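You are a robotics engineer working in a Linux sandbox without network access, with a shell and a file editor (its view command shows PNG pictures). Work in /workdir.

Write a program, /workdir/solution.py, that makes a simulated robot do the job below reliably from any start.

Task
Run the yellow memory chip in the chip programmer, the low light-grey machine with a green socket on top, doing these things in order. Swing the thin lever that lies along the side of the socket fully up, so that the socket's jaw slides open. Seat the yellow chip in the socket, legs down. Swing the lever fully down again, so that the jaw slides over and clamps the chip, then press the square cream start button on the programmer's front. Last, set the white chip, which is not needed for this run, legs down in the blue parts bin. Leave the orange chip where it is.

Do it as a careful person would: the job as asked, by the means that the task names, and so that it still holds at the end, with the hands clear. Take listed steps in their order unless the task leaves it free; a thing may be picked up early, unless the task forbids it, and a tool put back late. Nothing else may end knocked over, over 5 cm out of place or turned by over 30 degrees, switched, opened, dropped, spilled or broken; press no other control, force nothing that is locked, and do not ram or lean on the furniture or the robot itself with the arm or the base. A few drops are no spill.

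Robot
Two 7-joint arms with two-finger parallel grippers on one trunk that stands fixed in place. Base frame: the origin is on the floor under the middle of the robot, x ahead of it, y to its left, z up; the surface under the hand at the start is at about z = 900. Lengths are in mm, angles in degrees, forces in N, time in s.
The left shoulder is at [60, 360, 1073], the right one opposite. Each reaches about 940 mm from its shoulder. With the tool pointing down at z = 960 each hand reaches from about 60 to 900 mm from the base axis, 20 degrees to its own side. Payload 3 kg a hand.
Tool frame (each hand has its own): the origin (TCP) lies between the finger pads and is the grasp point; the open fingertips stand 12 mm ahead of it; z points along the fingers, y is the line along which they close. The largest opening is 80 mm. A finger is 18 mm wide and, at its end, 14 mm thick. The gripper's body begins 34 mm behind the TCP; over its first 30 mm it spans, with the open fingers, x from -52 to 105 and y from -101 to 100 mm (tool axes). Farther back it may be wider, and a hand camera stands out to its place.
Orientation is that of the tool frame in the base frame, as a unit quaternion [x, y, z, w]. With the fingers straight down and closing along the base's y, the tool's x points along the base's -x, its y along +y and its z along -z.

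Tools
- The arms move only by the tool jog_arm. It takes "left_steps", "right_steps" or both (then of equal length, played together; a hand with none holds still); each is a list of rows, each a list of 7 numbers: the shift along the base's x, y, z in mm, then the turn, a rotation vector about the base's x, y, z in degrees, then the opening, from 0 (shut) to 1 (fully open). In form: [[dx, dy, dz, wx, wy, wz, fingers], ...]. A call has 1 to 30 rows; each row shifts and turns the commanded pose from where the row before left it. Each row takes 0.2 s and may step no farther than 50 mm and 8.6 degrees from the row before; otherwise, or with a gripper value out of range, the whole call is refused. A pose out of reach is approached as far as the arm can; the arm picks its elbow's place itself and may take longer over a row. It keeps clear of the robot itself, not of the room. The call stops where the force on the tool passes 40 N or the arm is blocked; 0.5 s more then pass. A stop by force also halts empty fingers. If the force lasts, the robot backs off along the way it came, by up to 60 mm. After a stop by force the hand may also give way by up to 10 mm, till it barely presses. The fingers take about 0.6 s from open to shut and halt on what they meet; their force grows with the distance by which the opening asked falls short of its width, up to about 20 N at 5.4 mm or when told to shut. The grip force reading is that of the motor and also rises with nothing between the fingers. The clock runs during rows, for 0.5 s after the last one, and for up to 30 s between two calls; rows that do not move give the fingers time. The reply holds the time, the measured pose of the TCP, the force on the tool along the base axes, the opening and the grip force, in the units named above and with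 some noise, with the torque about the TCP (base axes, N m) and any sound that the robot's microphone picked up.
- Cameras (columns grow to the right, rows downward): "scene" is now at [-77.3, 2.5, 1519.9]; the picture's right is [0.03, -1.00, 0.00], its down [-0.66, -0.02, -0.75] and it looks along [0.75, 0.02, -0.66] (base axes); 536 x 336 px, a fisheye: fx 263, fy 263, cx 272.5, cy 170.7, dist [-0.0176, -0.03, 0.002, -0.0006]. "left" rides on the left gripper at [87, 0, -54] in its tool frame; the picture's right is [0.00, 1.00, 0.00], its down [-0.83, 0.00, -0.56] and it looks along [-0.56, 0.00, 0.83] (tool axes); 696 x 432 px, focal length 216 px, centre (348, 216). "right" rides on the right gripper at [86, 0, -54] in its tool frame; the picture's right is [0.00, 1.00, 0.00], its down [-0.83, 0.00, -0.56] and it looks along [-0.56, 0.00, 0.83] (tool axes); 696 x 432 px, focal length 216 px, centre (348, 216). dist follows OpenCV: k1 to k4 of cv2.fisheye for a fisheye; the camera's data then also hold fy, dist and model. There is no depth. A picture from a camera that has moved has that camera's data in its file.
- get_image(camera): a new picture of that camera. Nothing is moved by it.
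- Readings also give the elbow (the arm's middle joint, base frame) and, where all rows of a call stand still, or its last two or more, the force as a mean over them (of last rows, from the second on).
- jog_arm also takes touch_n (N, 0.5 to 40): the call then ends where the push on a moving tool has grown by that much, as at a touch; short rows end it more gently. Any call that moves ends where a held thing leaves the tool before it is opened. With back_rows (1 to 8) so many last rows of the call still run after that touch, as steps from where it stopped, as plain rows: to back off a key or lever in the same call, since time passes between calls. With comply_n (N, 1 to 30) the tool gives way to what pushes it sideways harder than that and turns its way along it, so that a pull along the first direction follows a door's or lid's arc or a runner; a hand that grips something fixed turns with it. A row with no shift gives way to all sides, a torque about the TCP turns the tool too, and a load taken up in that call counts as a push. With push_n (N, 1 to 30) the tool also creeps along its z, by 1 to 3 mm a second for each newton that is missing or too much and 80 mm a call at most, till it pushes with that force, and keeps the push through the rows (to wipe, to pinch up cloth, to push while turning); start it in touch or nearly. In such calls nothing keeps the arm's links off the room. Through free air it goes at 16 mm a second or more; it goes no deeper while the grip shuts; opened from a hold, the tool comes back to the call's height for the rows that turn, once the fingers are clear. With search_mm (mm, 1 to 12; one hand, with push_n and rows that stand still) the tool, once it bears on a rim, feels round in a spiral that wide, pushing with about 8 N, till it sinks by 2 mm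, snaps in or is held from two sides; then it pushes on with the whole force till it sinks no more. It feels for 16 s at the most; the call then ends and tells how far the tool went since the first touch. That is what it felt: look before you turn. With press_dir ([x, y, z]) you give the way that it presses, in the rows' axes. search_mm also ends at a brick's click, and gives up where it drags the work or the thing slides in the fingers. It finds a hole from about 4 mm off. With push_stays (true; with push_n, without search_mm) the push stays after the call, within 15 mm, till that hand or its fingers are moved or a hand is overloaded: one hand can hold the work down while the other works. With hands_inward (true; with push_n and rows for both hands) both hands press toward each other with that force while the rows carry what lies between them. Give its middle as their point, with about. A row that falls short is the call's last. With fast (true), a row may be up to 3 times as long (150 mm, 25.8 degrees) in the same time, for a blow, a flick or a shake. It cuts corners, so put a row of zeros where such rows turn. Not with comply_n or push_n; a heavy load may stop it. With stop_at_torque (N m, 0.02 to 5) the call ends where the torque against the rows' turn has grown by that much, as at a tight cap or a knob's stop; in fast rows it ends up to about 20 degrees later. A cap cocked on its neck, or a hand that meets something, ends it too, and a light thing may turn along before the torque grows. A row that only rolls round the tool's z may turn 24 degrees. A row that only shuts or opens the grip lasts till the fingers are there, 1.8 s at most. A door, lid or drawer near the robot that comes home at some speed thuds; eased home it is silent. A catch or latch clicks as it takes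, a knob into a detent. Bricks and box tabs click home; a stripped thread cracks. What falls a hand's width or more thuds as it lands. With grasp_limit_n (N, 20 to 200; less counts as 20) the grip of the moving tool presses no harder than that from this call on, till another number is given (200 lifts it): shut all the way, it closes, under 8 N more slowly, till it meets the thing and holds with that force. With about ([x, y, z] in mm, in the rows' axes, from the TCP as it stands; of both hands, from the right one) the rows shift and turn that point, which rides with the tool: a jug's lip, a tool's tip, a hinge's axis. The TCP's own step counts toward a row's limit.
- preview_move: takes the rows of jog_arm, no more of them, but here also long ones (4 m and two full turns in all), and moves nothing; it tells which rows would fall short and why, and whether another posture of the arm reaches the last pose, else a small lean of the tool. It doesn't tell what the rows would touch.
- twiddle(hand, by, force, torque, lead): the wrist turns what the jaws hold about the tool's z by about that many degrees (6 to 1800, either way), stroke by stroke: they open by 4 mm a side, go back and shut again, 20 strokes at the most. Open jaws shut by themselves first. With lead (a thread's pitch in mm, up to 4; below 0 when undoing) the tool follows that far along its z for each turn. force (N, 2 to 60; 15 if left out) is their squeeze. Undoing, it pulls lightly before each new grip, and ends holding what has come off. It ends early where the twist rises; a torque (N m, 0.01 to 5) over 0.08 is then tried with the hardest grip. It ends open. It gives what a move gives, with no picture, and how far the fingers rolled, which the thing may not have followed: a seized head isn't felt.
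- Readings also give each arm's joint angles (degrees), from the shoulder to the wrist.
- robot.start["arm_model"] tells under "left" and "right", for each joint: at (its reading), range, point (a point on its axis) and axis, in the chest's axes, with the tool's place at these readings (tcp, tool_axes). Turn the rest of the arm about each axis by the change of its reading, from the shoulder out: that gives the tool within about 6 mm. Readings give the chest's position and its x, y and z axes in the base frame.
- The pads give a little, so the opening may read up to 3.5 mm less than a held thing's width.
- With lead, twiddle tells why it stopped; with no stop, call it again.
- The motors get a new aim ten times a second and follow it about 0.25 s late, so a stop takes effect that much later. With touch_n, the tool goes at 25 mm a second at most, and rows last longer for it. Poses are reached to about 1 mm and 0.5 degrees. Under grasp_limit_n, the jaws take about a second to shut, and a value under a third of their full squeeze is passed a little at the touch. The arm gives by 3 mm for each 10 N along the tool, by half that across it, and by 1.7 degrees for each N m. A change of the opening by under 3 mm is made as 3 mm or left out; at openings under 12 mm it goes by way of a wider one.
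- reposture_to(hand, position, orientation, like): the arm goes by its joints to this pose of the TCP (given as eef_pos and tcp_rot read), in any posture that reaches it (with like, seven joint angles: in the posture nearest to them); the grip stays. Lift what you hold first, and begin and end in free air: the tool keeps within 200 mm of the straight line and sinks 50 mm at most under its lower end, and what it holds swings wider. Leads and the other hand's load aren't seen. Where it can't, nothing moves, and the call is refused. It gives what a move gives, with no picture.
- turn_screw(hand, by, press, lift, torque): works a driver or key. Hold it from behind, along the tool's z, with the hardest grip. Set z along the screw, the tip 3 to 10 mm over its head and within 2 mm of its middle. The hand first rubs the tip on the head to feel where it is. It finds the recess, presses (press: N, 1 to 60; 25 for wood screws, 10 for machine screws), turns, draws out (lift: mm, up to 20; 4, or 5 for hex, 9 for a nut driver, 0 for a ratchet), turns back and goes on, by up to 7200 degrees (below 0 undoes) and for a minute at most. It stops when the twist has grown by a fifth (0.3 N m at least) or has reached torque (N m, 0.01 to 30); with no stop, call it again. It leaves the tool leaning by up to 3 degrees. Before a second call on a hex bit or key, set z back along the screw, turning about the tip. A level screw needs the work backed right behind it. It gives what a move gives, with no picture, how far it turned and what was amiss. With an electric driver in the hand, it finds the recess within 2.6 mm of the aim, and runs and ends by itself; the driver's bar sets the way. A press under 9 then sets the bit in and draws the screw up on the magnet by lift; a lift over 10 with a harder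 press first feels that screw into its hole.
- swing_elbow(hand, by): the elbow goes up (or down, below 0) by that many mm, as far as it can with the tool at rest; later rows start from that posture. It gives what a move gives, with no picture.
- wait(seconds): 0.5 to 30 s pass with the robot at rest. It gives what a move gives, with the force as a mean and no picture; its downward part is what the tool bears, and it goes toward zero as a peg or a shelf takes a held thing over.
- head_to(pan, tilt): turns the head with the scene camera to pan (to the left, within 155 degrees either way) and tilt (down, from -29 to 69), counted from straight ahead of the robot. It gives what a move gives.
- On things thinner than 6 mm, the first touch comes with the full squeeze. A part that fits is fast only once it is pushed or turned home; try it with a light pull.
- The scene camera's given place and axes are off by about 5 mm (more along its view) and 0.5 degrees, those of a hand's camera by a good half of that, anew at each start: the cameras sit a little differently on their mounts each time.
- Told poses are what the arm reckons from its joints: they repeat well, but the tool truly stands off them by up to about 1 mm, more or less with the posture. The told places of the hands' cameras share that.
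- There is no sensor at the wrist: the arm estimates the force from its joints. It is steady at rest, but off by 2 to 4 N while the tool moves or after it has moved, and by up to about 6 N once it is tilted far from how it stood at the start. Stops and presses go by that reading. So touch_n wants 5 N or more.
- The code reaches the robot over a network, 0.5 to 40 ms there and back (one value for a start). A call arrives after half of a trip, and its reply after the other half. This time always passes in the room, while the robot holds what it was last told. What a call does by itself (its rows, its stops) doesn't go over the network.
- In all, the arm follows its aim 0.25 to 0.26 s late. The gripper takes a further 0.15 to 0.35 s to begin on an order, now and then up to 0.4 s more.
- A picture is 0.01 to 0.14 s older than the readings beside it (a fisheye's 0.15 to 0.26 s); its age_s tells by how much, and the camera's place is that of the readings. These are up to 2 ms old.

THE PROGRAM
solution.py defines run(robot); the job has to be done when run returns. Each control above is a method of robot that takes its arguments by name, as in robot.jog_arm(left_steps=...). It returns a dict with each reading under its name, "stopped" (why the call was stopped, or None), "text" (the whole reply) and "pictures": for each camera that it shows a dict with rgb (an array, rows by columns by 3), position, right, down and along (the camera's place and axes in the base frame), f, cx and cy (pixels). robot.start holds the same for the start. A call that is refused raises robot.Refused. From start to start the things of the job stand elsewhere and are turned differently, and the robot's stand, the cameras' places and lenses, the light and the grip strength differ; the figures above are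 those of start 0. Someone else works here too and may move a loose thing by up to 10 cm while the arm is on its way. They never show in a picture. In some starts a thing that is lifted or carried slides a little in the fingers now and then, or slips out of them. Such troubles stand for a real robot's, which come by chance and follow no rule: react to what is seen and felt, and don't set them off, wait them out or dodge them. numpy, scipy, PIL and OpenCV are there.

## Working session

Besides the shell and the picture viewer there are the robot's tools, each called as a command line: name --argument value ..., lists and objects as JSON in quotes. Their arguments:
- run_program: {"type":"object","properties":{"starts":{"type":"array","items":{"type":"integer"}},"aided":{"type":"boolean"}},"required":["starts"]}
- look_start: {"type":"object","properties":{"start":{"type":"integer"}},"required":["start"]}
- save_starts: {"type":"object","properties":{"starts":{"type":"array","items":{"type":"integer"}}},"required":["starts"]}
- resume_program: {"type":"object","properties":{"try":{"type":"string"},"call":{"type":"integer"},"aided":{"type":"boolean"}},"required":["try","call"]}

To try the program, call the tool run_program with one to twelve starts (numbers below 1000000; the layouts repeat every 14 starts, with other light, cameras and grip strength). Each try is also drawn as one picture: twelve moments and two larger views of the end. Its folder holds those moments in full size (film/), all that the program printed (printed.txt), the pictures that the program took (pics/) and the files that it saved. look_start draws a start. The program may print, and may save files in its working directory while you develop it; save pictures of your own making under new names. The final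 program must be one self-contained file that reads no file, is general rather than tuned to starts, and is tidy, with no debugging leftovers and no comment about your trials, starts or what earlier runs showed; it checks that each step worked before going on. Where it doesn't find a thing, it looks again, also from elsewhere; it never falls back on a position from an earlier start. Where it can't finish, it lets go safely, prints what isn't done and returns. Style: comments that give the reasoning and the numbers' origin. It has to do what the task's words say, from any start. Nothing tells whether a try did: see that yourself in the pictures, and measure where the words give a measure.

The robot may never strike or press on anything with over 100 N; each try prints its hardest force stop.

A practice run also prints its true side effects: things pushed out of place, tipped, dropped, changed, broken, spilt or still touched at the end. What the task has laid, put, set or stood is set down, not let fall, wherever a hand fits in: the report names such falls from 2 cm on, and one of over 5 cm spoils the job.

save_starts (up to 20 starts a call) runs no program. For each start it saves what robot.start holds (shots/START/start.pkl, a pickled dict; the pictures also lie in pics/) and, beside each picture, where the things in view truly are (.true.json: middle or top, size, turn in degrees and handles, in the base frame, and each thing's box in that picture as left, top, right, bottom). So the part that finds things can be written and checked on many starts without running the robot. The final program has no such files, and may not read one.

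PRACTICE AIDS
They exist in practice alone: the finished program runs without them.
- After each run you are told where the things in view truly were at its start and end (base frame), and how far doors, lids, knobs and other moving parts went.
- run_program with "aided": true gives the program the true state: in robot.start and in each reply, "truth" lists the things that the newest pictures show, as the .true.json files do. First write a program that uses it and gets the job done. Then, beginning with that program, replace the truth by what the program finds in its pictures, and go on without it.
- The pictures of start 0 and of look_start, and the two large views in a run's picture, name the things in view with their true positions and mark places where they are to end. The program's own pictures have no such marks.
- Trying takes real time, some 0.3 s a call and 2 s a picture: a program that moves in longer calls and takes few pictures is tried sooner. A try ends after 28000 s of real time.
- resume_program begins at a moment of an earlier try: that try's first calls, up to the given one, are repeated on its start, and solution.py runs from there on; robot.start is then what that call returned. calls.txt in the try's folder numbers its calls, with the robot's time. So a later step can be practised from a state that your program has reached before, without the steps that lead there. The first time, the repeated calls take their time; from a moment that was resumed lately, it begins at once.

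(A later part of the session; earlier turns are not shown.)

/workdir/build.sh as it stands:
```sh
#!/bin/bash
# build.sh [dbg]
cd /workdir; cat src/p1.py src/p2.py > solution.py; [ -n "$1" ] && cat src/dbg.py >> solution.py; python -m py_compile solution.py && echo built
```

run_program --starts '[2,12,9]' --aided true

```text
start 2: the program ran to its end; ended at 83 s after 69 calls; force stops 0; side effects: none; picture: runs/025_start2/film.png
truly, at the start (base frame, mm): socket lever middle [696.0, -682.0, 972.0], turned to 85.0 degrees (shut 0.0, open 85.0); boot memory chip middle [340.0, -277.0, 905.0], turned -18.0 degrees; chip socket top [743.0, -671.0, 964.0], turned -135.0 degrees; chip programmer start button middle [645.0, -664.0, 933.0], slid to -0.0 (shut 0.0, open 3.0); blank memory chip middle [665.0, 33.0, 905.0], turned -124.0 degrees; parts bin top [523.0, -173.0, 904.0], turned 166.0 degrees; circuit board middle [209.0, -802.0, 905.0], turned -135.0 degrees; rechargeable cell middle [261.0, -692.0, 907.0], turned -135.0 degrees; rechargeable cell middle [288.0, -718.0, 907.0], turned -135.0 degrees; air nozzle middle [308.0, -781.0, 913.0], turned -135.0 degrees; air nozzle middle [343.0, -746.0, 913.0], turned -135.0 degrees; ultrasonic bath start button middle [313.0, -905.0, 933.0], slid to -0.0 (shut 0.0, open 3.0); flux brush middle [283.0, -877.0, 905.0], turned -135.0 degrees; sponge middle [110.0, -951.0, 916.0]; bath cup middle [418.0, -926.0, 1001.0], turned -45.0 degrees; ultrasonic bath middle [418.0, -926.0, 954.0], turned -45.0 degrees
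truly, at the end (base frame, mm): socket lever middle [696.0, -682.0, 972.0], turned to 85.0 degrees (shut 0.0, open 85.0); boot memory chip middle [340.0, -277.0, 905.0], turned -18.0 degrees; chip socket top [743.0, -671.0, 964.0], turned -135.0 degrees; chip programmer start button middle [645.0, -664.0, 933.0], slid to -0.0 (shut 0.0, open 3.0); blank memory chip middle [665.0, 33.0, 905.0], turned -124.0 degrees; parts bin top [523.0, -173.0, 904.0], turned 166.0 degrees; socket jaw middle [749.0, -678.0, 967.0], slid to 4.3 (shut 0.0, open 4.0); chip programmer plug middle [861.0, -790.0, 1030.0], turned -135.0 degrees; chip programmer middle [753.0, -682.0, 937.0], turned -45.0 degrees; chip programmer cord middle [833.0, -776.0, 931.0]; programmer data cord middle [893.0, -727.0, 955.0]; cell charger plug middle [720.0, -931.0, 1030.0], turned -135.0 degrees; cell charger middle [605.0, -816.0, 934.0], turned -45.0 degrees; chip eraser middle [870.0, -495.0, 967.0], turned -45.0 degrees; eraser drawer middle [840.0, -465.0, 973.0], slid to 0.0 (shut 0.0, open 115.0); chip eraser start button middle [755.0, -463.0, 933.0], slid to -0.0 (shut 0.0, open 3.0)
truly, parts that move: socket lever turns from 0 (shut) to 85 (open) degrees: 85 at the start, 85 to 85 on the way, 85 at the end; chip programmer start button slides from 0 (shut) to 3 (open) mm: -0 at the start, -0 to -0 on the way, -0 at the end; ultrasonic bath start button slides from 0 (shut) to 3 (open) mm: -0 at the start, -0 to -0 on the way, -0 at the end; chip eraser start button slides from 0 (shut) to 3 (open) mm: -0 at the start, -0 to -0 on the way, -0 at the end; eraser drawer slides from 0 (shut) to 115 (open) mm: 0 at the start, 0 to 0 on the way, 0 at the end; resistance tester start button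 slides from 0 (shut) to 3 (open) mm: -0 at the start, -0 to -0 on the way, -0 at the end; socket jaw slides from 0 (shut) to 4 (open) mm: 4.3 at the start, 4.3 to 4.3 on the way, 4.3 at the end; cell charger start button slides from 0 (shut) to 3 (open) mm: -0 at the start, -0 to -0 on the way, -0 at the end
the nothing was not found
the nothing was not found
84.0
J1 -46 33 J3 -30 33

start 12: the program ran to its end; ended at 81 s after 66 calls; force stops 0; side effects: none; picture: runs/025_start12/film.png
truly, at the start (base frame, mm): socket lever middle [696.0, -682.0, 972.0], turned to 85.0 degrees (shut 0.0, open 85.0); boot memory chip middle [329.0, -282.0, 905.0], turned -52.0 degrees; chip socket top [743.0, -671.0, 964.0], turned -135.0 degrees; chip programmer start button middle [645.0, -664.0, 933.0], slid to -0.0 (shut 0.0, open 3.0); blank memory chip middle [643.0, 24.0, 905.0], turned 143.0 degrees; parts bin top [481.0, -219.0, 904.0], turned 120.0 degrees; circuit board middle [209.0, -802.0, 905.0], turned -135.0 degrees; rechargeable cell middle [261.0, -692.0, 907.0], turned -135.0 degrees; rechargeable cell middle [288.0, -718.0, 907.0], turned -135.0 degrees; air nozzle middle [308.0, -781.0, 913.0], turned -135.0 degrees; air nozzle middle [343.0, -746.0, 913.0], turned -135.0 degrees; ultrasonic bath start button middle [313.0, -905.0, 933.0], slid to -0.0 (shut 0.0, open 3.0); flux brush middle [283.0, -877.0, 905.0], turned -135.0 degrees; bath cup middle [418.0, -926.0, 1001.0], turned -45.0 degrees; sponge middle [110.0, -951.0, 916.0]; ultrasonic bath middle [418.0, -926.0, 954.0], turned -45.0 degrees
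truly, at the end (base frame, mm): socket lever middle [696.0, -682.0, 972.0], turned to 85.0 degrees (shut 0.0, open 85.0); boot memory chip middle [329.0, -282.0, 905.0], turned -52.0 degrees; chip socket top [743.0, -671.0, 964.0], turned -135.0 degrees; chip programmer start button middle [645.0, -664.0, 933.0], slid to -0.0 (shut 0.0, open 3.0); blank memory chip middle [643.0, 24.0, 905.0], turned 143.0 degrees; parts bin top [481.0, -219.0, 904.0], turned 120.0 degrees; socket jaw middle [749.0, -678.0, 967.0], slid to 4.3 (shut 0.0, open 4.0); chip programmer plug middle [861.0, -790.0, 1030.0], turned -135.0 degrees; chip programmer middle [753.0, -682.0, 937.0], turned -45.0 degrees; chip programmer cord middle [833.0, -776.0, 931.0]; programmer data cord middle [893.0, -727.0, 955.0]; cell charger plug middle [720.0, -931.0, 1030.0], turned -135.0 degrees; cell charger middle [605.0, -816.0, 934.0], turned -45.0 degrees; chip eraser middle [870.0, -495.0, 967.0], turned -45.0 degrees; eraser drawer middle [840.0, -465.0, 973.0], slid to 0.0 (shut 0.0, open 115.0); chip eraser start button middle [755.0, -463.0, 933.0], slid to -0.0 (shut 0.0, open 3.0)
truly, parts that move: socket lever turns from 0 (shut) to 85 (open) degrees: 85 at the start, 85 to 85 on the way, 85 at the end; chip programmer start button slides from 0 (shut) to 3 (open) mm: -0 at the start, -0 to -0 on the way, -0 at the end; ultrasonic bath start button slides from 0 (shut) to 3 (open) mm: -0 at the start, -0 to -0 on the way, -0 at the end; chip eraser start button slides from 0 (shut) to 3 (open) mm: -0 at the start, -0 to -0 on the way, -0 at the end; eraser drawer slides from 0 (shut) to 115 (open) mm: 0 at the start, 0 to 0 on the way, 0 at the end; resistance tester start button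 slides from 0 (shut) to 3 (open) mm: -0 at the start, -0 to -0 on the way, -0 at the end; socket jaw slides from 0 (shut) to 4 (open) mm: 4.3 at the start, 4.3 to 4.3 on the way, 4.3 at the end; cell charger start button slides from 0 (shut) to 3 (open) mm: -0 at the start, -0 to -0 on the way, -0 at the end
the nothing was not found
the nothing was not found
84.0
J1 -46 28 J3 -26 33

start 9: the program ran to its end; ended at 84 s after 68 calls; force stops 0; side effects: none; picture: runs/025_start9/film.png
truly, at the start (base frame, mm): socket lever middle [696.0, -682.0, 972.0], turned to 85.0 degrees (shut 0.0, open 85.0); boot memory chip middle [368.0, -270.0, 905.0], turned 75.0 degrees; chip socket top [743.0, -671.0, 964.0], turned -135.0 degrees; chip programmer start button middle [645.0, -664.0, 933.0], slid to -0.0 (shut 0.0, open 3.0); blank memory chip middle [682.0, 19.0, 905.0], turned -116.0 degrees; parts bin top [540.0, -204.0, 904.0], turned -27.0 degrees; circuit board middle [209.0, -802.0, 905.0], turned -135.0 degrees; rechargeable cell middle [261.0, -692.0, 907.0], turned -135.0 degrees; rechargeable cell middle [288.0, -718.0, 907.0], turned -135.0 degrees; air nozzle middle [308.0, -781.0, 913.0], turned -135.0 degrees; ultrasonic bath start button middle [313.0, -905.0, 933.0], slid to -0.0 (shut 0.0, open 3.0); air nozzle middle [343.0, -746.0, 913.0], turned -135.0 degrees; flux brush middle [283.0, -877.0, 905.0], turned -135.0 degrees; bath cup middle [418.0, -926.0, 1001.0], turned -45.0 degrees; sponge middle [110.0, -951.0, 916.0]; ultrasonic bath middle [418.0, -926.0, 954.0], turned -45.0 degrees
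truly, at the end (base frame, mm): socket lever middle [696.0, -682.0, 972.0], turned to 85.0 degrees (shut 0.0, open 85.0); boot memory chip middle [368.0, -270.0, 905.0], turned 75.0 degrees; chip socket top [743.0, -671.0, 964.0], turned -135.0 degrees; chip programmer start button middle [645.0, -664.0, 933.0], slid to -0.0 (shut 0.0, open 3.0); blank memory chip middle [682.0, 19.0, 905.0], turned -116.0 degrees; parts bin top [540.0, -204.0, 904.0], turned -27.0 degrees; socket jaw middle [749.0, -678.0, 967.0], slid to 4.3 (shut 0.0, open 4.0); chip programmer plug middle [861.0, -790.0, 1030.0], turned -135.0 degrees; chip programmer middle [753.0, -682.0, 937.0], turned -45.0 degrees; chip programmer cord middle [833.0, -776.0, 931.0]; programmer data cord middle [893.0, -727.0, 955.0]; cell charger plug middle [720.0, -931.0, 1030.0], turned -135.0 degrees; cell charger middle [605.0, -816.0, 934.0], turned -45.0 degrees; chip eraser middle [870.0, -495.0, 967.0], turned -45.0 degrees; eraser drawer middle [840.0, -465.0, 973.0], slid to 0.0 (shut 0.0, open 115.0); chip eraser start button middle [755.0, -463.0, 933.0], slid to -0.0 (shut 0.0, open 3.0)
truly, parts that move: socket lever turns from 0 (shut) to 85 (open) degrees: 85 at the start, 85 to 85 on the way, 85 at the end; chip programmer start button slides from 0 (shut) to 3 (open) mm: -0 at the start, -0 to -0 on the way, -0 at the end; ultrasonic bath start button slides from 0 (shut) to 3 (open) mm: -0 at the start, -0 to -0 on the way, -0 at the end; chip eraser start button slides from 0 (shut) to 3 (open) mm: -0 at the start, -0 to -0 on the way, -0 at the end; eraser drawer slides from 0 (shut) to 115 (open) mm: 0 at the start, 0 to 0 on the way, 0 at the end; resistance tester start button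 slides from 0 (shut) to 3 (open) mm: -0 at the start, -0 to -0 on the way, -0 at the end; socket jaw slides from 0 (shut) to 4 (open) mm: 4.3 at the start, 4.3 to 4.3 on the way, 4.3 at the end; cell charger start button slides from 0 (shut) to 3 (open) mm: -0 at the start, -0 to -0 on the way, -0 at the end
the nothing was not found
the nothing was not found
83.5
J1 -42 37 J3 -34 31
```

```bash
cd /workdir && ./build.sh && awk 'length>100' solution.py; cp solution.py final_c.py; grep -n "self.overview(" solution.py; diff final_b.py final_c.py | wc -l
```

```text
built
101
```

run_program --starts '[16447,20001,21122,22243,23364,24485,25606,26727,27848,28969,30090,31211]' --aided false

```text
start 16447: the program ran to its end; ended at 217 s after 161 calls; force stops 0; side effects: none; picture: runs/026_start16447/film.png
truly, at the start (base frame, mm): socket lever middle [660.0, -717.0, 972.0], turned to 85.0 degrees (shut 0.0, open 85.0); boot memory chip middle [313.0, -296.0, 905.0], turned -140.0 degrees; chip socket top [707.0, -707.0, 964.0], turned -135.0 degrees; chip programmer start button middle [610.0, -700.0, 933.0], slid to -0.0 (shut 0.0, open 3.0); blank memory chip middle [622.0, -14.0, 905.0], turned -45.0 degrees; parts bin top [463.0, -314.0, 904.0], turned 56.0 degrees; test memory chip middle [584.0, -378.0, 905.0], turned -135.0 degrees; chip eraser start button middle [719.0, -498.0, 933.0], slid to -0.0 (shut 0.0, open 3.0); air nozzle middle [308.0, -781.0, 913.0], turned -135.0 degrees; resistor substrate middle [760.0, -287.0, 909.0], turned -135.0 degrees; socket jaw middle [714.0, -713.0, 967.0], slid to 4.3 (shut 0.0, open 4.0); resistor substrate middle [805.0, -242.0, 909.0], turned -135.0 degrees; cell charger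 start button middle [490.0, -841.0, 933.0], slid to -0.0 (shut 0.0, open 3.0); eraser drawer middle [805.0, -500.0, 973.0], slid to 0.0 (shut 0.0, open 115.0)
truly, at the end (base frame, mm): socket lever middle [660.0, -719.0, 972.0], turned to 84.9 degrees (shut 0.0, open 85.0); boot memory chip middle [705.0, -706.0, 969.0], turned -134.0 degrees; chip socket top [707.0, -708.0, 964.0], turned -134.0 degrees; chip programmer start button middle [609.0, -702.0, 933.0], slid to -0.0 (shut 0.0, open 3.0); blank memory chip middle [463.0, -315.0, 909.0], turned -90.0 degrees; parts bin top [463.0, -314.0, 904.0], turned 56.0 degrees; test memory chip middle [584.0, -378.0, 905.0], turned -135.0 degrees; resistor substrate middle [760.0, -287.0, 909.0], turned -135.0 degrees; chip eraser start button middle [719.0, -498.0, 933.0], slid to -0.0 (shut 0.0, open 3.0); resistor substrate middle [805.0, -242.0, 909.0], turned -135.0 degrees; eraser drawer middle [805.0, -500.0, 973.0], slid to 0.0 (shut 0.0, open 115.0); black work tray top [827.0, -219.0, 903.0], turned -135.0 degrees
truly, parts that move: socket lever turns from 0 (shut) to 85 (open) degrees: 85 at the start, -0 to 85 on the way, 84.9 at the end; chip programmer start button slides from 0 (shut) to 3 (open) mm: -0 at the start, -0 to 3 on the way, -0 at the end; chip eraser start button slides from 0 (shut) to 3 (open) mm: -0 at the start, -0 to -0 on the way, -0 at the end; socket jaw slides from 0 (shut) to 4 (open) mm: 4.3 at the start, -0 to 4.3 on the way, 4.3 at the end; cell charger start button slides from 0 (shut) to 3 (open) mm: -0 at the start, -0 to -0 on the way, -0 at the end; eraser drawer slides from 0 (shut) to 115 (open) mm: 0 at the start, 0 to 0 on the way, 0 at the end; resistance tester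 start button slides from 0 (shut) to 3 (open) mm: -0 at the start, -0 to -0 on the way, -0 at the end; probe arm turns from 0 (shut) to 95 (open) degrees: 95 at the start, 95 to 95 on the way, 95 at the end

start 20001: the program ran to its end; ended at 204 s after 143 calls; force stops 0; side effects: none; picture: runs/026_start20001/film.png
truly, at the start (base frame, mm): socket lever middle [696.0, -682.0, 972.0], turned to 85.0 degrees (shut 0.0, open 85.0); boot memory chip middle [368.0, -270.0, 905.0], turned 75.0 degrees; chip socket top [743.0, -671.0, 964.0], turned -135.0 degrees; chip programmer start button middle [645.0, -664.0, 933.0], slid to -0.0 (shut 0.0, open 3.0); blank memory chip middle [682.0, 19.0, 905.0], turned -116.0 degrees; parts bin top [540.0, -204.0, 904.0], turned -27.0 degrees; rechargeable cell middle [261.0, -692.0, 907.0], turned -135.0 degrees; rechargeable cell middle [288.0, -718.0, 907.0], turned -135.0 degrees; air nozzle middle [343.0, -746.0, 913.0], turned -135.0 degrees; air nozzle middle [308.0, -781.0, 913.0], turned -135.0 degrees; test memory chip middle [619.0, -343.0, 905.0], turned -135.0 degrees; circuit board middle [209.0, -802.0, 905.0], turned -135.0 degrees; cell charger start button middle [525.0, -806.0, 933.0], slid to -0.0 (shut 0.0, open 3.0)
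truly, at the end (base frame, mm): boot memory chip middle [741.0, -671.0, 969.0], turned -134.0 degrees; chip socket top [743.0, -673.0, 964.0], turned -134.0 degrees; blank memory chip middle [539.0, -204.0, 909.0], turned -61.0 degrees; parts bin top [540.0, -204.0, 904.0], turned -27.0 degrees; test memory chip middle [619.0, -343.0, 905.0], turned -135.0 degrees; resistor substrate middle [795.0, -251.0, 909.0], turned -135.0 degrees; resistor substrate middle [840.0, -206.0, 909.0], turned -135.0 degrees; chip eraser start button middle [755.0, -463.0, 933.0], slid to -0.0 (shut 0.0, open 3.0); black work tray top [863.0, -184.0, 903.0], turned -135.0 degrees; resistor substrate middle [885.0, -161.0, 909.0], turned -135.0 degrees; eraser drawer middle [840.0, -465.0, 973.0], slid to 0.0 (shut 0.0, open 115.0)
truly, parts that move: socket lever turns from 0 (shut) to 85 (open) degrees: 85 at the start, -0 to 85 on the way, 84.9 at the end; chip programmer start button slides from 0 (shut) to 3 (open) mm: -0 at the start, -0 to 3 on the way, -0 at the end; cell charger start button slides from 0 (shut) to 3 (open) mm: -0 at the start, -0 to -0 on the way, -0 at the end; socket jaw slides from 0 (shut) to 4 (open) mm: 4.3 at the start, -0 to 4.3 on the way, 4.3 at the end; chip eraser start button slides from 0 (shut) to 3 (open) mm: -0 at the start, -0 to -0 on the way, -0 at the end; eraser drawer slides from 0 (shut) to 115 (open) mm: 0 at the start, 0 to 0 on the way, 0 at the end; probe arm turns from 0 (shut) to 95 (open) degrees: 95 at the start, 95 to 95 on the way, 95 at the end; resistance tester start button slides from 0 (shut) to 3 (open) mm: -0 at the start, -0 to -0 on the way, -0 at the end

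start 21122: the program ran to its end; ended at 222 s after 157 calls; force stops 0; side effects: none; picture: runs/026_start21122/film.png
truly, at the start (base frame, mm): boot memory chip middle [311.0, -298.0, 905.0], turned 79.0 degrees; chip socket top [707.0, -707.0, 964.0], turned -135.0 degrees; chip programmer start button middle [610.0, -700.0, 933.0], slid to -0.0 (shut 0.0, open 3.0); blank memory chip middle [622.0, -14.0, 905.0], turned -45.0 degrees; parts bin top [514.0, -272.0, 904.0], turned 41.0 degrees; test memory chip middle [584.0, -378.0, 905.0], turned -135.0 degrees; rechargeable cell middle [226.0, -727.0, 907.0], turned -135.0 degrees; rechargeable cell middle [253.0, -754.0, 907.0], turned -135.0 degrees; air nozzle middle [308.0, -781.0, 913.0], turned -135.0 degrees; air nozzle middle [273.0, -817.0, 913.0], turned -135.0 degrees; cell charger start button middle [490.0, -841.0, 933.0], slid to -0.0 (shut 0.0, open 3.0); chip eraser start button middle [719.0, -498.0, 933.0], slid to -0.0 (shut 0.0, open 3.0)
truly, at the end (base frame, mm): boot memory chip middle [706.0, -707.0, 969.0], turned -134.0 degrees; chip socket top [707.0, -708.0, 964.0], turned -134.0 degrees; chip programmer start button middle [610.0, -703.0, 933.0], slid to -0.0 (shut 0.0, open 3.0); blank memory chip middle [514.0, -272.0, 909.0], turned -105.0 degrees; parts bin top [514.0, -272.0, 904.0], turned 41.0 degrees; test memory chip middle [584.0, -378.0, 905.0], turned -135.0 degrees; resistor substrate middle [760.0, -287.0, 909.0], turned -135.0 degrees; chip eraser start button middle [719.0, -498.0, 933.0], slid to -0.0 (shut 0.0, open 3.0); resistor substrate middle [805.0, -242.0, 909.0], turned -135.0 degrees; black work tray top [827.0, -219.0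, 903.0], turned -135.0 degrees; eraser drawer middle [805.0, -500.0, 973.0], slid to 0.0 (shut 0.0, open 115.0); resistor substrate middle [850.0, -196.0, 909.0], turned -135.0 degrees; resistance tester start button middle [871.0, -346.0, 933.0], slid to -0.0 (shut 0.0, open 3.0); chip eraser middle [835.0, -530.0, 967.0], turned -45.0 degrees
truly, parts that move: chip programmer start button slides from 0 (shut) to 3 (open) mm: -0 at the start, -0 to 3 on the way, -0 at the end; cell charger start button slides from 0 (shut) to 3 (open) mm: -0 at the start, -0 to -0 on the way, -0 at the end; chip eraser start button slides from 0 (shut) to 3 (open) mm: -0 at the start, -0 to -0 on the way, -0 at the end; socket lever turns from 0 (shut) to 85 (open) degrees: 85 at the start, -0 to 85 on the way, 84.9 at the end; eraser drawer slides from 0 (shut) to 115 (open) mm: 0 at the start, 0 to 0 on the way, 0 at the end; resistance tester start button slides from 0 (shut) to 3 (open) mm: -0 at the start, -0 to -0 on the way, -0 at the end; socket jaw slides from 0 (shut) to 4 (open) mm: 4.3 at the start, -0 to 4.3 on the way, 4.3 at the end; trim stage start button slides from 0 (shut) to 3 (open) mm: -0 at the start, -0 to -0 on the way, -0 at the end

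start 22243: the program ran to its end; ended at 205 s after 147 calls; force stops 0; side effects: none; picture: runs/026_start22243/film.png
truly, at the start (base frame, mm): socket lever middle [660.0, -717.0, 972.0], turned to 85.0 degrees (shut 0.0, open 85.0); boot memory chip middle [313.0, -296.0, 905.0], turned -140.0 degrees; chip socket top [707.0, -707.0, 964.0], turned -135.0 degrees; chip programmer start button middle [610.0, -700.0, 933.0], slid to -0.0 (shut 0.0, open 3.0); blank memory chip middle [622.0, -14.0, 905.0], turned -45.0 degrees; parts bin top [463.0, -314.0, 904.0], turned 56.0 degrees; rechargeable cell middle [226.0, -727.0, 907.0], turned -135.0 degrees; rechargeable cell middle [253.0, -754.0, 907.0], turned -135.0 degrees; circuit board middle [174.0, -838.0, 905.0], turned -135.0 degrees; air nozzle middle [273.0, -817.0, 913.0], turned -135.0 degrees; air nozzle middle [308.0, -781.0, 913.0], turned -135.0 degrees; ultrasonic bath start button middle [277.0, -940.0, 933.0], slid to -0.0 (shut 0.0, open 3.0); flux brush middle [248.0, -912.0, 905.0], turned -135.0 degrees; bath cup middle [382.0, -962.0, 1001.0], turned -45.0 degrees; ultrasonic bath middle [382.0, -962.0, 954.0], turned -45.0 degrees; sponge middle [75.0, -986.0, 916.0]
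truly, at the end (base frame, mm): socket lever middle [661.0, -719.0, 972.0], turned to 84.9 degrees (shut 0.0, open 85.0); boot memory chip middle [706.0, -706.0, 969.0], turned -134.0 degrees; chip socket top [708.0, -708.0, 964.0], turned -134.0 degrees; chip programmer start button middle [610.0, -702.0, 933.0], slid to -0.0 (shut 0.0, open 3.0); blank memory chip middle [462.0, -315.0, 909.0], turned -90.0 degrees; parts bin top [463.0, -314.0, 904.0], turned 56.0 degrees; test memory chip middle [584.0, -378.0, 905.0], turned -135.0 degrees; resistor substrate middle [760.0, -287.0, 909.0], turned -135.0 degrees; chip eraser start button middle [719.0, -498.0, 933.0], slid to -0.0 (shut 0.0, open 3.0); resistor substrate middle [805.0, -242.0, 909.0], turned -135.0 degrees; eraser drawer middle [805.0, -500.0, 973.0], slid to 0.0 (shut 0.0, open 115.0); black work tray top [827.0, -219.0, 903.0], turned -135.0 degrees
truly, parts that move: socket lever turns from 0 (shut) to 85 (open) degrees: 85 at the start, 0 to 85 on the way, 84.9 at the end; chip programmer start button slides from 0 (shut) to 3 (open) mm: -0 at the start, -0 to 3 on the way, -0 at the end; ultrasonic bath start button slides from 0 (shut) to 3 (open) mm: -0 at the start, -0 to -0 on the way, -0 at the end; socket jaw slides from 0 (shut) to 4 (open) mm: 4.3 at the start, 0 to 4.3 on the way, 4.3 at the end; eraser drawer slides from 0 (shut) to 115 (open) mm: 0 at the start, 0 to 0 on the way, 0 at the end; chip eraser start button slides from 0 (shut) to 3 (open) mm: -0 at the start, -0 to -0 on the way, -0 at the end; cell charger start button slides from 0 (shut) to 3 (open) mm: -0 at the start, -0 to -0 on the way, -0 at the end; trim stage start button slides from 0 (shut) to 3 (open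) mm: -0 at the start, -0 to -0 on the way, -0 at the end

start 23364: the program ran to its end; ended at 206 s after 143 calls; force stops 0; side effects: none; picture: runs/026_start23364/film.png
truly, at the start (base frame, mm): socket lever middle [696.0, -682.0, 972.0], turned to 85.0 degrees (shut 0.0, open 85.0); boot memory chip middle [329.0, -282.0, 905.0], turned -52.0 degrees; chip socket top [743.0, -671.0, 964.0], turned -135.0 degrees; chip programmer start button middle [645.0, -664.0, 933.0], slid to -0.0 (shut 0.0, open 3.0); blank memory chip middle [643.0, 24.0, 905.0], turned 143.0 degrees; parts bin top [481.0, -219.0, 904.0], turned 120.0 degrees; rechargeable cell middle [261.0, -692.0, 907.0], turned -135.0 degrees; rechargeable cell middle [288.0, -718.0, 907.0], turned -135.0 degrees; air nozzle middle [343.0, -746.0, 913.0], turned -135.0 degrees; air nozzle middle [308.0, -781.0, 913.0], turned -135.0 degrees; cell charger start button middle [525.0, -806.0, 933.0], slid to -0.0 (shut 0.0, open 3.0); circuit board middle [209.0, -802.0, 905.0], turned -135.0 degrees; bath cup middle [418.0, -926.0, 1001.0], turned -45.0 degrees; cell charger middle [605.0, -816.0, 934.0], turned -45.0 degrees; test memory chip middle [619.0, -343.0, 905.0], turned -135.0 degrees; ultrasonic bath start button middle [313.0, -905.0, 933.0], slid to -0.0 (shut 0.0, open 3.0)
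truly, at the end (base frame, mm): socket lever middle [696.0, -685.0, 972.0], turned to 84.9 degrees (shut 0.0, open 85.0); boot memory chip middle [741.0, -672.0, 969.0], turned -134.0 degrees; chip socket top [743.0, -673.0, 964.0], turned -134.0 degrees; chip programmer start button middle [645.0, -668.0, 933.0], slid to -0.0 (shut 0.0, open 3.0); blank memory chip middle [483.0, -219.0, 909.0], turned 176.0 degrees; parts bin top [481.0, -219.0, 904.0], turned 120.0 degrees; test memory chip middle [619.0, -343.0, 905.0], turned -135.0 degrees; resistor substrate middle [795.0, -251.0, 909.0], turned -135.0 degrees; chip eraser start button middle [755.0, -463.0, 933.0], slid to -0.0 (shut 0.0, open 3.0); resistor substrate middle [840.0, -206.0, 909.0], turned -135.0 degrees; black work tray top [863.0, -184.0, 903.0], turned -135.0 degrees
truly, parts that move: socket lever turns from 0 (shut) to 85 (open) degrees: 85 at the start, 0 to 85 on the way, 84.9 at the end; chip programmer start button slides from 0 (shut) to 3 (open) mm: -0 at the start, -0 to 3 on the way, -0 at the end; cell charger start button slides from 0 (shut) to 3 (open) mm: -0 at the start, -0 to -0 on the way, -0 at the end; ultrasonic bath start button slides from 0 (shut) to 3 (open) mm: -0 at the start, -0 to -0 on the way, -0 at the end; socket jaw slides from 0 (shut) to 4 (open) mm: 4.3 at the start, 0 to 4.3 on the way, 4.3 at the end; chip eraser start button slides from 0 (shut) to 3 (open) mm: -0 at the start, -0 to -0 on the way, -0 at the end; eraser drawer slides from 0 (shut) to 115 (open) mm: 0 at the start, 0 to 0 on the way, 0 at the end; trim stage start button slides from 0 (shut) to 3 (open) mm: -0 at the start, -0 to -0 on the way, -0 at the end

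start 24485: the program ran to its end; ended at 171 s after 120 calls; force stops 0; side effects: none; picture: runs/026_start24485/film.png
truly, at the start (base frame, mm): socket lever middle [696.0, -682.0, 972.0], turned to 85.0 degrees (shut 0.0, open 85.0); boot memory chip middle [354.0, -283.0, 905.0], turned -135.0 degrees; chip socket top [743.0, -671.0, 964.0], turned -135.0 degrees; chip programmer start button middle [645.0, -664.0, 933.0], slid to -0.0 (shut 0.0, open 3.0); blank memory chip middle [662.0, 10.0, 905.0], turned -177.0 degrees; parts bin top [557.0, -174.0, 904.0], turned -146.0 degrees; rechargeable cell middle [261.0, -692.0, 907.0], turned -135.0 degrees; rechargeable cell middle [288.0, -718.0, 907.0], turned -135.0 degrees; air nozzle middle [343.0, -746.0, 913.0], turned -135.0 degrees; air nozzle middle [308.0, -781.0, 913.0], turned -135.0 degrees; circuit board middle [209.0, -802.0, 905.0], turned -135.0 degrees
truly, at the end (base frame, mm): socket lever middle [696.0, -684.0, 972.0], turned to 84.9 degrees (shut 0.0, open 85.0); boot memory chip middle [742.0, -671.0, 969.0], turned -134.0 degrees; chip socket top [743.0, -673.0, 964.0], turned -134.0 degrees; chip programmer start button middle [645.0, -667.0, 933.0], slid to -0.0 (shut 0.0, open 3.0); blank memory chip middle [556.0, -174.0, 909.0], turned 157.0 degrees; parts bin top [557.0, -174.0, 904.0], turned -146.0 degrees; test memory chip middle [619.0, -343.0, 905.0], turned -135.0 degrees; resistor substrate middle [795.0, -251.0, 909.0], turned -135.0 degrees; resistor substrate middle [840.0, -206.0, 909.0], turned -135.0 degrees; black work tray top [863.0, -184.0, 903.0], turned -135.0 degrees; resistor substrate middle [885.0, -161.0, 909.0], turned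 -135.0 degrees; chip eraser start button middle [755.0, -463.0, 933.0], slid to -0.0 (shut 0.0, open 3.0); resistance tester start button middle [907.0, -311.0, 933.0], slid to -0.0 (shut 0.0, open 3.0); eraser drawer middle [840.0, -465.0, 973.0], slid to 0.0 (shut 0.0, open 115.0); resistor substrate middle [931.0, -116.0, 909.0], turned -135.0 degrees
truly, parts that move: socket lever turns from 0 (shut) to 85 (open) degrees: 85 at the start, -0 to 85 on the way, 84.9 at the end; chip programmer start button slides from 0 (shut) to 3 (open) mm: -0 at the start, -0 to 3 on the way, -0 at the end; socket jaw slides from 0 (shut) to 4 (open) mm: 4.3 at the start, -0 to 4.3 on the way, 4.3 at the end; chip eraser start button slides from 0 (shut) to 3 (open) mm: -0 at the start, -0 to -0 on the way, -0 at the end; eraser drawer slides from 0 (shut) to 115 (open) mm: 0 at the start, 0 to 0 on the way, 0 at the end; cell charger start button slides from 0 (shut) to 3 (open) mm: -0 at the start, -0 to -0 on the way, -0 at the end; resistance tester start button slides from 0 (shut) to 3 (open) mm: -0 at the start, -0 to -0 on the way, -0 at the end; trim stage start button slides from 0 (shut) to 3 (open) mm: -0 at the start, -0 to -0 on the way, -0 at the end

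start 25606: the program ran to its end; ended at 169 s after 121 calls; force stops 0; side effects: none; picture: runs/026_start25606/film.png
truly, at the start (base frame, mm): socket lever middle [695.0, -682.0, 972.0], turned to 85.0 degrees (shut 0.0, open 85.0); boot memory chip middle [363.0, -279.0, 905.0], turned -100.0 degrees; chip socket top [742.0, -672.0, 964.0], turned -135.0 degrees; chip programmer start button middle [645.0, -665.0, 933.0], slid to -0.0 (shut 0.0, open 3.0); blank memory chip middle [658.0, 21.0, 905.0], turned -45.0 degrees; parts bin top [577.0, -170.0, 904.0], turned 12.0 degrees; circuit board middle [209.0, -803.0, 905.0], turned -135.0 degrees; rechargeable cell middle [261.0, -692.0, 907.0], turned -135.0 degrees; rechargeable cell middle [288.0, -718.0, 907.0], turned -135.0 degrees; air nozzle middle [308.0, -781.0, 913.0], turned -135.0 degrees; ultrasonic bath start button middle [312.0, -905.0, 933.0], slid to -0.0 (shut 0.0, open 3.0); air nozzle middle [343.0, -746.0, 913.0], turned -135.0 degrees; flux brush middle [283.0, -877.0, 905.0], turned -135.0 degrees; bath cup middle [417.0, -926.0, 1001.0], turned -45.0 degrees; sponge middle [110.0, -951.0, 916.0]; ultrasonic bath middle [417.0, -926.0, 954.0], turned -45.0 degrees
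truly, at the end (base frame, mm): socket lever middle [696.0, -683.0, 972.0], turned to 84.9 degrees (shut 0.0, open 85.0); boot memory chip middle [742.0, -670.0, 969.0], turned -135.0 degrees; chip socket top [743.0, -672.0, 964.0], turned -135.0 degrees; chip programmer start button middle [645.0, -666.0, 933.0], slid to -0.0 (shut 0.0, open 3.0); blank memory chip middle [578.0, -171.0, 909.0], turned -22.0 degrees; parts bin top [577.0, -170.0, 904.0], turned 12.0 degrees; test memory chip middle [619.0, -343.0, 905.0], turned -135.0 degrees; resistor substrate middle [795.0, -252.0, 909.0], turned -135.0 degrees; resistor substrate middle [840.0, -206.0, 909.0], turned -135.0 degrees; black work tray top [863.0, -184.0, 903.0], turned -135.0 degrees; resistor substrate middle [885.0, -161.0, 909.0], turned -135.0 degrees; chip eraser start button middle [754.0, -463.0, 933.0], slid to -0.0 (shut 0.0, open 3.0); resistor substrate middle [931.0, -116.0, 909.0], turned -135.0 degrees; eraser drawer middle [840.0, -465.0, 973.0], slid to 0.0 (shut 0.0, open 115.0)
truly, parts that move: socket lever turns from 0 (shut) to 85 (open) degrees: 85 at the start, -0 to 85 on the way, 84.9 at the end; chip programmer start button slides from 0 (shut) to 3 (open) mm: -0 at the start, -0 to 3 on the way, -0 at the end; ultrasonic bath start button slides from 0 (shut) to 3 (open) mm: -0 at the start, -0 to -0 on the way, -0 at the end; socket jaw slides from 0 (shut) to 4 (open) mm: 4.3 at the start, -0 to 4.3 on the way, 4.3 at the end; chip eraser start button slides from 0 (shut) to 3 (open) mm: -0 at the start, -0 to -0 on the way, -0 at the end; eraser drawer slides from 0 (shut) to 115 (open) mm: 0 at the start, 0 to 0 on the way, 0 at the end; cell charger start button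 slides from 0 (shut) to 3 (open) mm: -0 at the start, -0 to -0 on the way, -0 at the end; resistance tester start button slides from 0 (shut) to 3 (open) mm: -0 at the start, -0 to -0 on the way, -0 at the end

start 26727: the program ran to its end; ended at 161 s after 120 calls; force stops 0; side effects: none; picture: runs/026_start26727/film.png
truly, at the start (base frame, mm): socket lever middle [696.0, -682.0, 972.0], turned to 85.0 degrees (shut 0.0, open 85.0); boot memory chip middle [354.0, -283.0, 905.0], turned -135.0 degrees; chip socket top [743.0, -671.0, 964.0], turned -135.0 degrees; chip programmer start button middle [645.0, -664.0, 933.0], slid to -0.0 (shut 0.0, open 3.0); blank memory chip middle [638.0, 20.0, 905.0], turned -55.0 degrees; parts bin top [593.0, -176.0, 904.0], turned 32.0 degrees; test memory chip middle [619.0, -343.0, 905.0], turned -135.0 degrees; chip eraser start button middle [755.0, -463.0, 933.0], slid to -0.0 (shut 0.0, open 3.0); rechargeable cell middle [261.0, -692.0, 907.0], turned -135.0 degrees; air nozzle middle [343.0, -746.0, 913.0], turned -135.0 degrees; rechargeable cell middle [288.0, -718.0, 907.0], turned -135.0 degrees; socket jaw middle [749.0, -678.0, 967.0], slid to 4.3 (shut 0.0, open 4.0); resistor substrate middle [795.0, -251.0, 909.0], turned -135.0 degrees; cell charger start button middle [525.0, -806.0, 933.0], slid to -0.0 (shut 0.0, open 3.0)
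truly, at the end (base frame, mm): socket lever middle [695.0, -683.0, 972.0], turned to 84.9 degrees (shut 0.0, open 85.0); chip socket top [742.0, -672.0, 964.0], turned -135.0 degrees; chip programmer start button middle [645.0, -665.0, 933.0], slid to -0.0 (shut 0.0, open 3.0); blank memory chip middle [590.0, -173.0, 909.0], turned -113.0 degrees; parts bin top [593.0, -176.0, 904.0], turned 32.0 degrees; test memory chip middle [619.0, -343.0, 905.0], turned -135.0 degrees; resistor substrate middle [795.0, -251.0, 909.0], turned -135.0 degrees; resistor substrate middle [840.0, -206.0, 909.0], turned -135.0 degrees; black work tray top [863.0, -184.0, 903.0], turned -135.0 degrees; resistor substrate middle [885.0, -161.0, 909.0], turned -135.0 degrees; chip eraser start button middle [755.0, -463.0, 933.0], slid to -0.0 (shut 0.0, open 3.0); resistance tester start button middle [907.0, -311.0, 933.0], slid to -0.0 (shut 0.0, open 3.0); resistor substrate middle [931.0, -116.0, 909.0], turned -135.0 degrees; eraser drawer middle [840.0, -465.0, 973.0], slid to 0.0 (shut 0.0, open 115.0)
truly, parts that move: socket lever turns from 0 (shut) to 85 (open) degrees: 85 at the start, 0 to 85 on the way, 84.9 at the end; chip programmer start button slides from 0 (shut) to 3 (open) mm: -0 at the start, -0 to 2.9 on the way, -0 at the end; chip eraser start button slides from 0 (shut) to 3 (open) mm: -0 at the start, -0 to -0 on the way, -0 at the end; socket jaw slides from 0 (shut) to 4 (open) mm: 4.3 at the start, 0 to 4.3 on the way, 4.3 at the end; cell charger start button slides from 0 (shut) to 3 (open) mm: -0 at the start, -0 to -0 on the way, -0 at the end; eraser drawer slides from 0 (shut) to 115 (open) mm: 0 at the start, 0 to 0 on the way, 0 at the end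; resistance tester start button slides from 0 (shut) to 3 (open) mm: -0 at the start, -0 to -0 on the way, -0 at the end; trim stage start button slides from 0 (shut) to 3 (open) mm: -0 at the start, -0 to -0 on the way, -0 at the end

start 27848: the program ran to its end; ended at 181 s after 124 calls; force stops 0; side effects: none; picture: runs/026_start27848/film.png
truly, at the start (base frame, mm): socket lever middle [696.0, -682.0, 972.0], turned to 85.0 degrees (shut 0.0, open 85.0); boot memory chip middle [340.0, -277.0, 905.0], turned -18.0 degrees; chip socket top [743.0, -671.0, 964.0], turned -135.0 degrees; chip programmer start button middle [645.0, -664.0, 933.0], slid to -0.0 (shut 0.0, open 3.0); blank memory chip middle [665.0, 33.0, 905.0], turned -124.0 degrees; parts bin top [523.0, -173.0, 904.0], turned 166.0 degrees; test memory chip middle [619.0, -343.0, 905.0], turned -135.0 degrees; rechargeable cell middle [261.0, -692.0, 907.0], turned -135.0 degrees; air nozzle middle [343.0, -746.0, 913.0], turned -135.0 degrees; rechargeable cell middle [288.0, -718.0, 907.0], turned -135.0 degrees; chip eraser start button middle [755.0, -463.0, 933.0], slid to -0.0 (shut 0.0, open 3.0); cell charger start button middle [525.0, -806.0, 933.0], slid to -0.0 (shut 0.0, open 3.0); socket jaw middle [749.0, -678.0, 967.0], slid to 4.3 (shut 0.0, open 4.0); air nozzle middle [308.0, -781.0, 913.0], turned -135.0 degrees
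truly, at the end (base frame, mm): socket lever middle [695.0, -684.0, 972.0], turned to 84.9 degrees (shut 0.0, open 85.0); boot memory chip middle [741.0, -671.0, 969.0], turned -134.0 degrees; chip socket top [742.0, -673.0, 964.0], turned -134.0 degrees; chip programmer start button middle [645.0, -667.0, 933.0], slid to -0.0 (shut 0.0, open 3.0); blank memory chip middle [520.0, -174.0, 909.0], turned -48.0 degrees; parts bin top [523.0, -173.0, 904.0], turned 166.0 degrees; test memory chip middle [619.0, -343.0, 905.0], turned -135.0 degrees; resistor substrate middle [795.0, -251.0, 909.0], turned -135.0 degrees; resistor substrate middle [840.0, -206.0, 909.0], turned -135.0 degrees; black work tray top [863.0, -184.0, 903.0], turned -135.0 degrees; chip eraser start button middle [755.0, -463.0, 933.0], slid to -0.0 (shut 0.0, open 3.0); resistor substrate middle [885.0, -161.0, 909.0], turned -135.0 degrees
truly, parts that move: socket lever turns from 0 (shut) to 85 (open) degrees: 85 at the start, -0 to 85 on the way, 84.9 at the end; chip programmer start button slides from 0 (shut) to 3 (open) mm: -0 at the start, -0 to 3 on the way, -0 at the end; chip eraser start button slides from 0 (shut) to 3 (open) mm: -0 at the start, -0 to -0 on the way, -0 at the end; cell charger start button slides from 0 (shut) to 3 (open) mm: -0 at the start, -0 to -0 on the way, -0 at the end; socket jaw slides from 0 (shut) to 4 (open) mm: 4.3 at the start, -0 to 4.3 on the way, 4.3 at the end; eraser drawer slides from 0 (shut) to 115 (open) mm: 0 at the start, 0 to 0 on the way, 0 at the end; trim stage start button slides from 0 (shut) to 3 (open) mm: -0 at the start, -0 to -0 on the way, -0 at the end; resistance tester start button slides from 0 (shut) to 3 (open) mm: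 -0 at the start, -0 to -0 on the way, -0 at the end

start 28969: the program ran to its end; ended at 168 s after 121 calls; force stops 0; side effects: none; picture: runs/026_start28969/film.png
truly, at the start (base frame, mm): socket lever middle [696.0, -682.0, 972.0], turned to 85.0 degrees (shut 0.0, open 85.0); boot memory chip middle [354.0, -283.0, 905.0], turned -135.0 degrees; chip socket top [743.0, -671.0, 964.0], turned -135.0 degrees; chip programmer start button middle [645.0, -664.0, 933.0], slid to -0.0 (shut 0.0, open 3.0); blank memory chip middle [658.0, 21.0, 905.0], turned -45.0 degrees; parts bin top [617.0, -164.0, 904.0], turned -126.0 degrees; circuit board middle [209.0, -802.0, 905.0], turned -135.0 degrees; rechargeable cell middle [261.0, -692.0, 907.0], turned -135.0 degrees; rechargeable cell middle [288.0, -718.0, 907.0], turned -135.0 degrees; air nozzle middle [308.0, -781.0, 913.0], turned -135.0 degrees; air nozzle middle [343.0, -746.0, 913.0], turned -135.0 degrees; ultrasonic bath start button middle [313.0, -905.0, 933.0], slid to -0.0 (shut 0.0, open 3.0); flux brush middle [283.0, -877.0, 905.0], turned -135.0 degrees; sponge middle [110.0, -951.0, 916.0]; bath cup middle [418.0, -926.0, 1001.0], turned -45.0 degrees; ultrasonic bath middle [418.0, -926.0, 954.0], turned -45.0 degrees
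truly, at the end (base frame, mm): chip socket top [743.0, -673.0, 964.0], turned -134.0 degrees; blank memory chip middle [616.0, -164.0, 909.0], turned -92.0 degrees; parts bin top [617.0, -164.0, 904.0], turned -126.0 degrees; test memory chip middle [619.0, -343.0, 905.0], turned -135.0 degrees; resistor substrate middle [795.0, -251.0, 909.0], turned -135.0 degrees; resistor substrate middle [840.0, -206.0, 909.0], turned -135.0 degrees; black work tray top [863.0, -184.0, 903.0], turned -135.0 degrees; resistor substrate middle [885.0, -161.0, 909.0], turned -135.0 degrees; resistance tester start button middle [907.0, -311.0, 933.0], slid to -0.0 (shut 0.0, open 3.0); chip eraser start button middle [755.0, -463.0, 933.0], slid to -0.0 (shut 0.0, open 3.0); resistor substrate middle [931.0, -116.0, 909.0], turned -135.0 degrees; eraser drawer middle [840.0, -465.0, 973.0], slid to 0.0 (shut 0.0, open 115.0); chip eraser middle [870.0, -495.0, 967.0], turned -45.0 degrees
truly, parts that move: socket lever turns from 0 (shut) to 85 (open) degrees: 85 at the start, -0 to 85 on the way, 84.9 at the end; chip programmer start button slides from 0 (shut) to 3 (open) mm: -0 at the start, -0 to 2.6 on the way, -0 at the end; ultrasonic bath start button slides from 0 (shut) to 3 (open) mm: -0 at the start, -0 to -0 on the way, -0 at the end; socket jaw slides from 0 (shut) to 4 (open) mm: 4.3 at the start, 0 to 4.3 on the way, 4.3 at the end; chip eraser start button slides from 0 (shut) to 3 (open) mm: -0 at the start, -0 to -0 on the way, -0 at the end; eraser drawer slides from 0 (shut) to 115 (open) mm: 0 at the start, 0 to 0 on the way, 0 at the end; cell charger start button slides from 0 (shut) to 3 (open) mm: -0 at the start, -0 to -0 on the way, -0 at the end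; probe arm turns from 0 (shut) to 95 (open) degrees: 95 at the start, 95 to 95 on the way, 95 at the end

start 30090: the program ran to its end; ended at 185 s after 135 calls; force stops 0; side effects: none; picture: runs/026_start30090/film.png
truly, at the start (base frame, mm): boot memory chip middle [354.0, -283.0, 905.0], turned -135.0 degrees; chip socket top [743.0, -671.0, 964.0], turned -135.0 degrees; chip programmer start button middle [645.0, -664.0, 933.0], slid to -0.0 (shut 0.0, open 3.0); blank memory chip middle [651.0, 38.0, 905.0], turned 8.0 degrees; parts bin top [595.0, -138.0, 904.0], turned -88.0 degrees; test memory chip middle [619.0, -343.0, 905.0], turned -135.0 degrees; rechargeable cell middle [261.0, -692.0, 907.0], turned -135.0 degrees; rechargeable cell middle [288.0, -718.0, 907.0], turned -135.0 degrees; air nozzle middle [343.0, -746.0, 913.0], turned -135.0 degrees; chip eraser start button middle [755.0, -463.0, 933.0], slid to -0.0 (shut 0.0, open 3.0); resistor substrate middle [795.0, -251.0, 909.0], turned -135.0 degrees; resistor substrate middle [840.0, -206.0, 909.0], turned -135.0 degrees; cell charger start button middle [525.0, -806.0, 933.0], slid to -0.0 (shut 0.0, open 3.0); black work tray top [863.0, -184.0, 903.0], turned -135.0 degrees; air nozzle middle [308.0, -781.0, 913.0], turned -135.0 degrees; resistor substrate middle [885.0, -161.0, 909.0], turned -135.0 degrees
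truly, at the end (base frame, mm): blank memory chip middle [594.0, -140.0, 909.0], turned -55.0 degrees; parts bin top [595.0, -138.0, 904.0], turned -88.0 degrees; test memory chip middle [619.0, -343.0, 905.0], turned -135.0 degrees; resistor substrate middle [795.0, -251.0, 909.0], turned -135.0 degrees; resistor substrate middle [840.0, -206.0, 909.0], turned -135.0 degrees; black work tray top [863.0, -184.0, 903.0], turned -135.0 degrees; resistor substrate middle [885.0, -161.0, 909.0], turned -135.0 degrees; resistor substrate middle [931.0, -116.0, 909.0], turned -135.0 degrees; resistance tester start button middle [907.0, -311.0, 933.0], slid to -0.0 (shut 0.0, open 3.0); chip eraser start button middle [755.0, -463.0, 933.0], slid to -0.0 (shut 0.0, open 3.0); eraser drawer middle [840.0, -465.0, 973.0], slid to 0.0 (shut 0.0, open 115.0)
truly, parts that move: chip programmer start button slides from 0 (shut) to 3 (open) mm: -0 at the start, -0 to 3 on the way, -0 at the end; chip eraser start button slides from 0 (shut) to 3 (open) mm: -0 at the start, -0 to -0 on the way, -0 at the end; cell charger start button slides from 0 (shut) to 3 (open) mm: -0 at the start, -0 to -0 on the way, -0 at the end; eraser drawer slides from 0 (shut) to 115 (open) mm: 0 at the start, 0 to 0 on the way, 0 at the end; resistance tester start button slides from 0 (shut) to 3 (open) mm: -0 at the start, -0 to -0 on the way, -0 at the end; socket lever turns from 0 (shut) to 85 (open) degrees: 85 at the start, -0 to 85 on the way, 84.9 at the end; socket jaw slides from 0 (shut) to 4 (open) mm: 4.3 at the start, -0 to 4.3 on the way, 4.3 at the end; probe arm turns from 0 (shut) to 95 (open) degrees: 95 at the start, 95 to 95 on the way, 95 at the end

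start 31211: the program ran to its end; ended at 167 s after 122 calls; force stops 0; side effects: none; picture: runs/026_start31211/film.png
truly, at the start (base frame, mm): socket lever middle [696.0, -682.0, 972.0], turned to 85.0 degrees (shut 0.0, open 85.0); boot memory chip middle [354.0, -283.0, 905.0], turned -135.0 degrees; chip socket top [743.0, -671.0, 964.0], turned -135.0 degrees; chip programmer start button middle [645.0, -664.0, 933.0], slid to -0.0 (shut 0.0, open 3.0); blank memory chip middle [648.0, 28.0, 905.0], turned -1.0 degrees; parts bin top [590.0, -109.0, 904.0], turned 154.0 degrees; circuit board middle [209.0, -802.0, 905.0], turned -135.0 degrees; rechargeable cell middle [261.0, -692.0, 907.0], turned -135.0 degrees; rechargeable cell middle [288.0, -718.0, 907.0], turned -135.0 degrees; air nozzle middle [308.0, -781.0, 913.0], turned -135.0 degrees; air nozzle middle [343.0, -746.0, 913.0], turned -135.0 degrees; flux brush middle [283.0, -877.0, 905.0], turned -135.0 degrees; ultrasonic bath start button middle [313.0, -905.0, 933.0], slid to -0.0 (shut 0.0, open 3.0); sponge middle [110.0, -951.0, 916.0]; bath cup middle [418.0, -926.0, 1001.0], turned -45.0 degrees; ultrasonic bath middle [418.0, -926.0, 954.0], turned -45.0 degrees
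truly, at the end (base frame, mm): boot memory chip middle [740.0, -672.0, 969.0], turned -134.0 degrees; blank memory chip middle [590.0, -112.0, 909.0], turned 8.0 degrees; parts bin top [590.0, -109.0, 904.0], turned 154.0 degrees; test memory chip middle [619.0, -343.0, 905.0], turned -135.0 degrees; resistor substrate middle [795.0, -251.0, 909.0], turned -135.0 degrees; resistor substrate middle [840.0, -206.0, 909.0], turned -135.0 degrees; black work tray top [863.0, -184.0, 903.0], turned -135.0 degrees; resistor substrate middle [885.0, -161.0, 909.0], turned -135.0 degrees; resistor substrate middle [931.0, -116.0, 909.0], turned -135.0 degrees; resistance tester start button middle [907.0, -311.0, 933.0], slid to -0.0 (shut 0.0, open 3.0); chip eraser start button middle [755.0, -463.0, 933.0], slid to -0.0 (shut 0.0, open 3.0)
truly, parts that move: socket lever turns from 0 (shut) to 85 (open) degrees: 85 at the start, -0 to 85 on the way, 84.9 at the end; chip programmer start button slides from 0 (shut) to 3 (open) mm: -0 at the start, -0 to 3 on the way, -0 at the end; ultrasonic bath start button slides from 0 (shut) to 3 (open) mm: -0 at the start, -0 to -0 on the way, -0 at the end; socket jaw slides from 0 (shut) to 4 (open) mm: 4.3 at the start, -0 to 4.3 on the way, 4.3 at the end; chip eraser start button slides from 0 (shut) to 3 (open) mm: -0 at the start, -0 to -0 on the way, -0 at the end; eraser drawer slides from 0 (shut) to 115 (open) mm: 0 at the start, 0 to 0 on the way, 0 at the end; cell charger start button slides from 0 (shut) to 3 (open) mm: -0 at the start, -0 to -0 on the way, -0 at the end; probe arm turns from 0 (shut) to 95 (open) degrees: 95 at the start, 95 to 95 on the way, 95 at the end
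```

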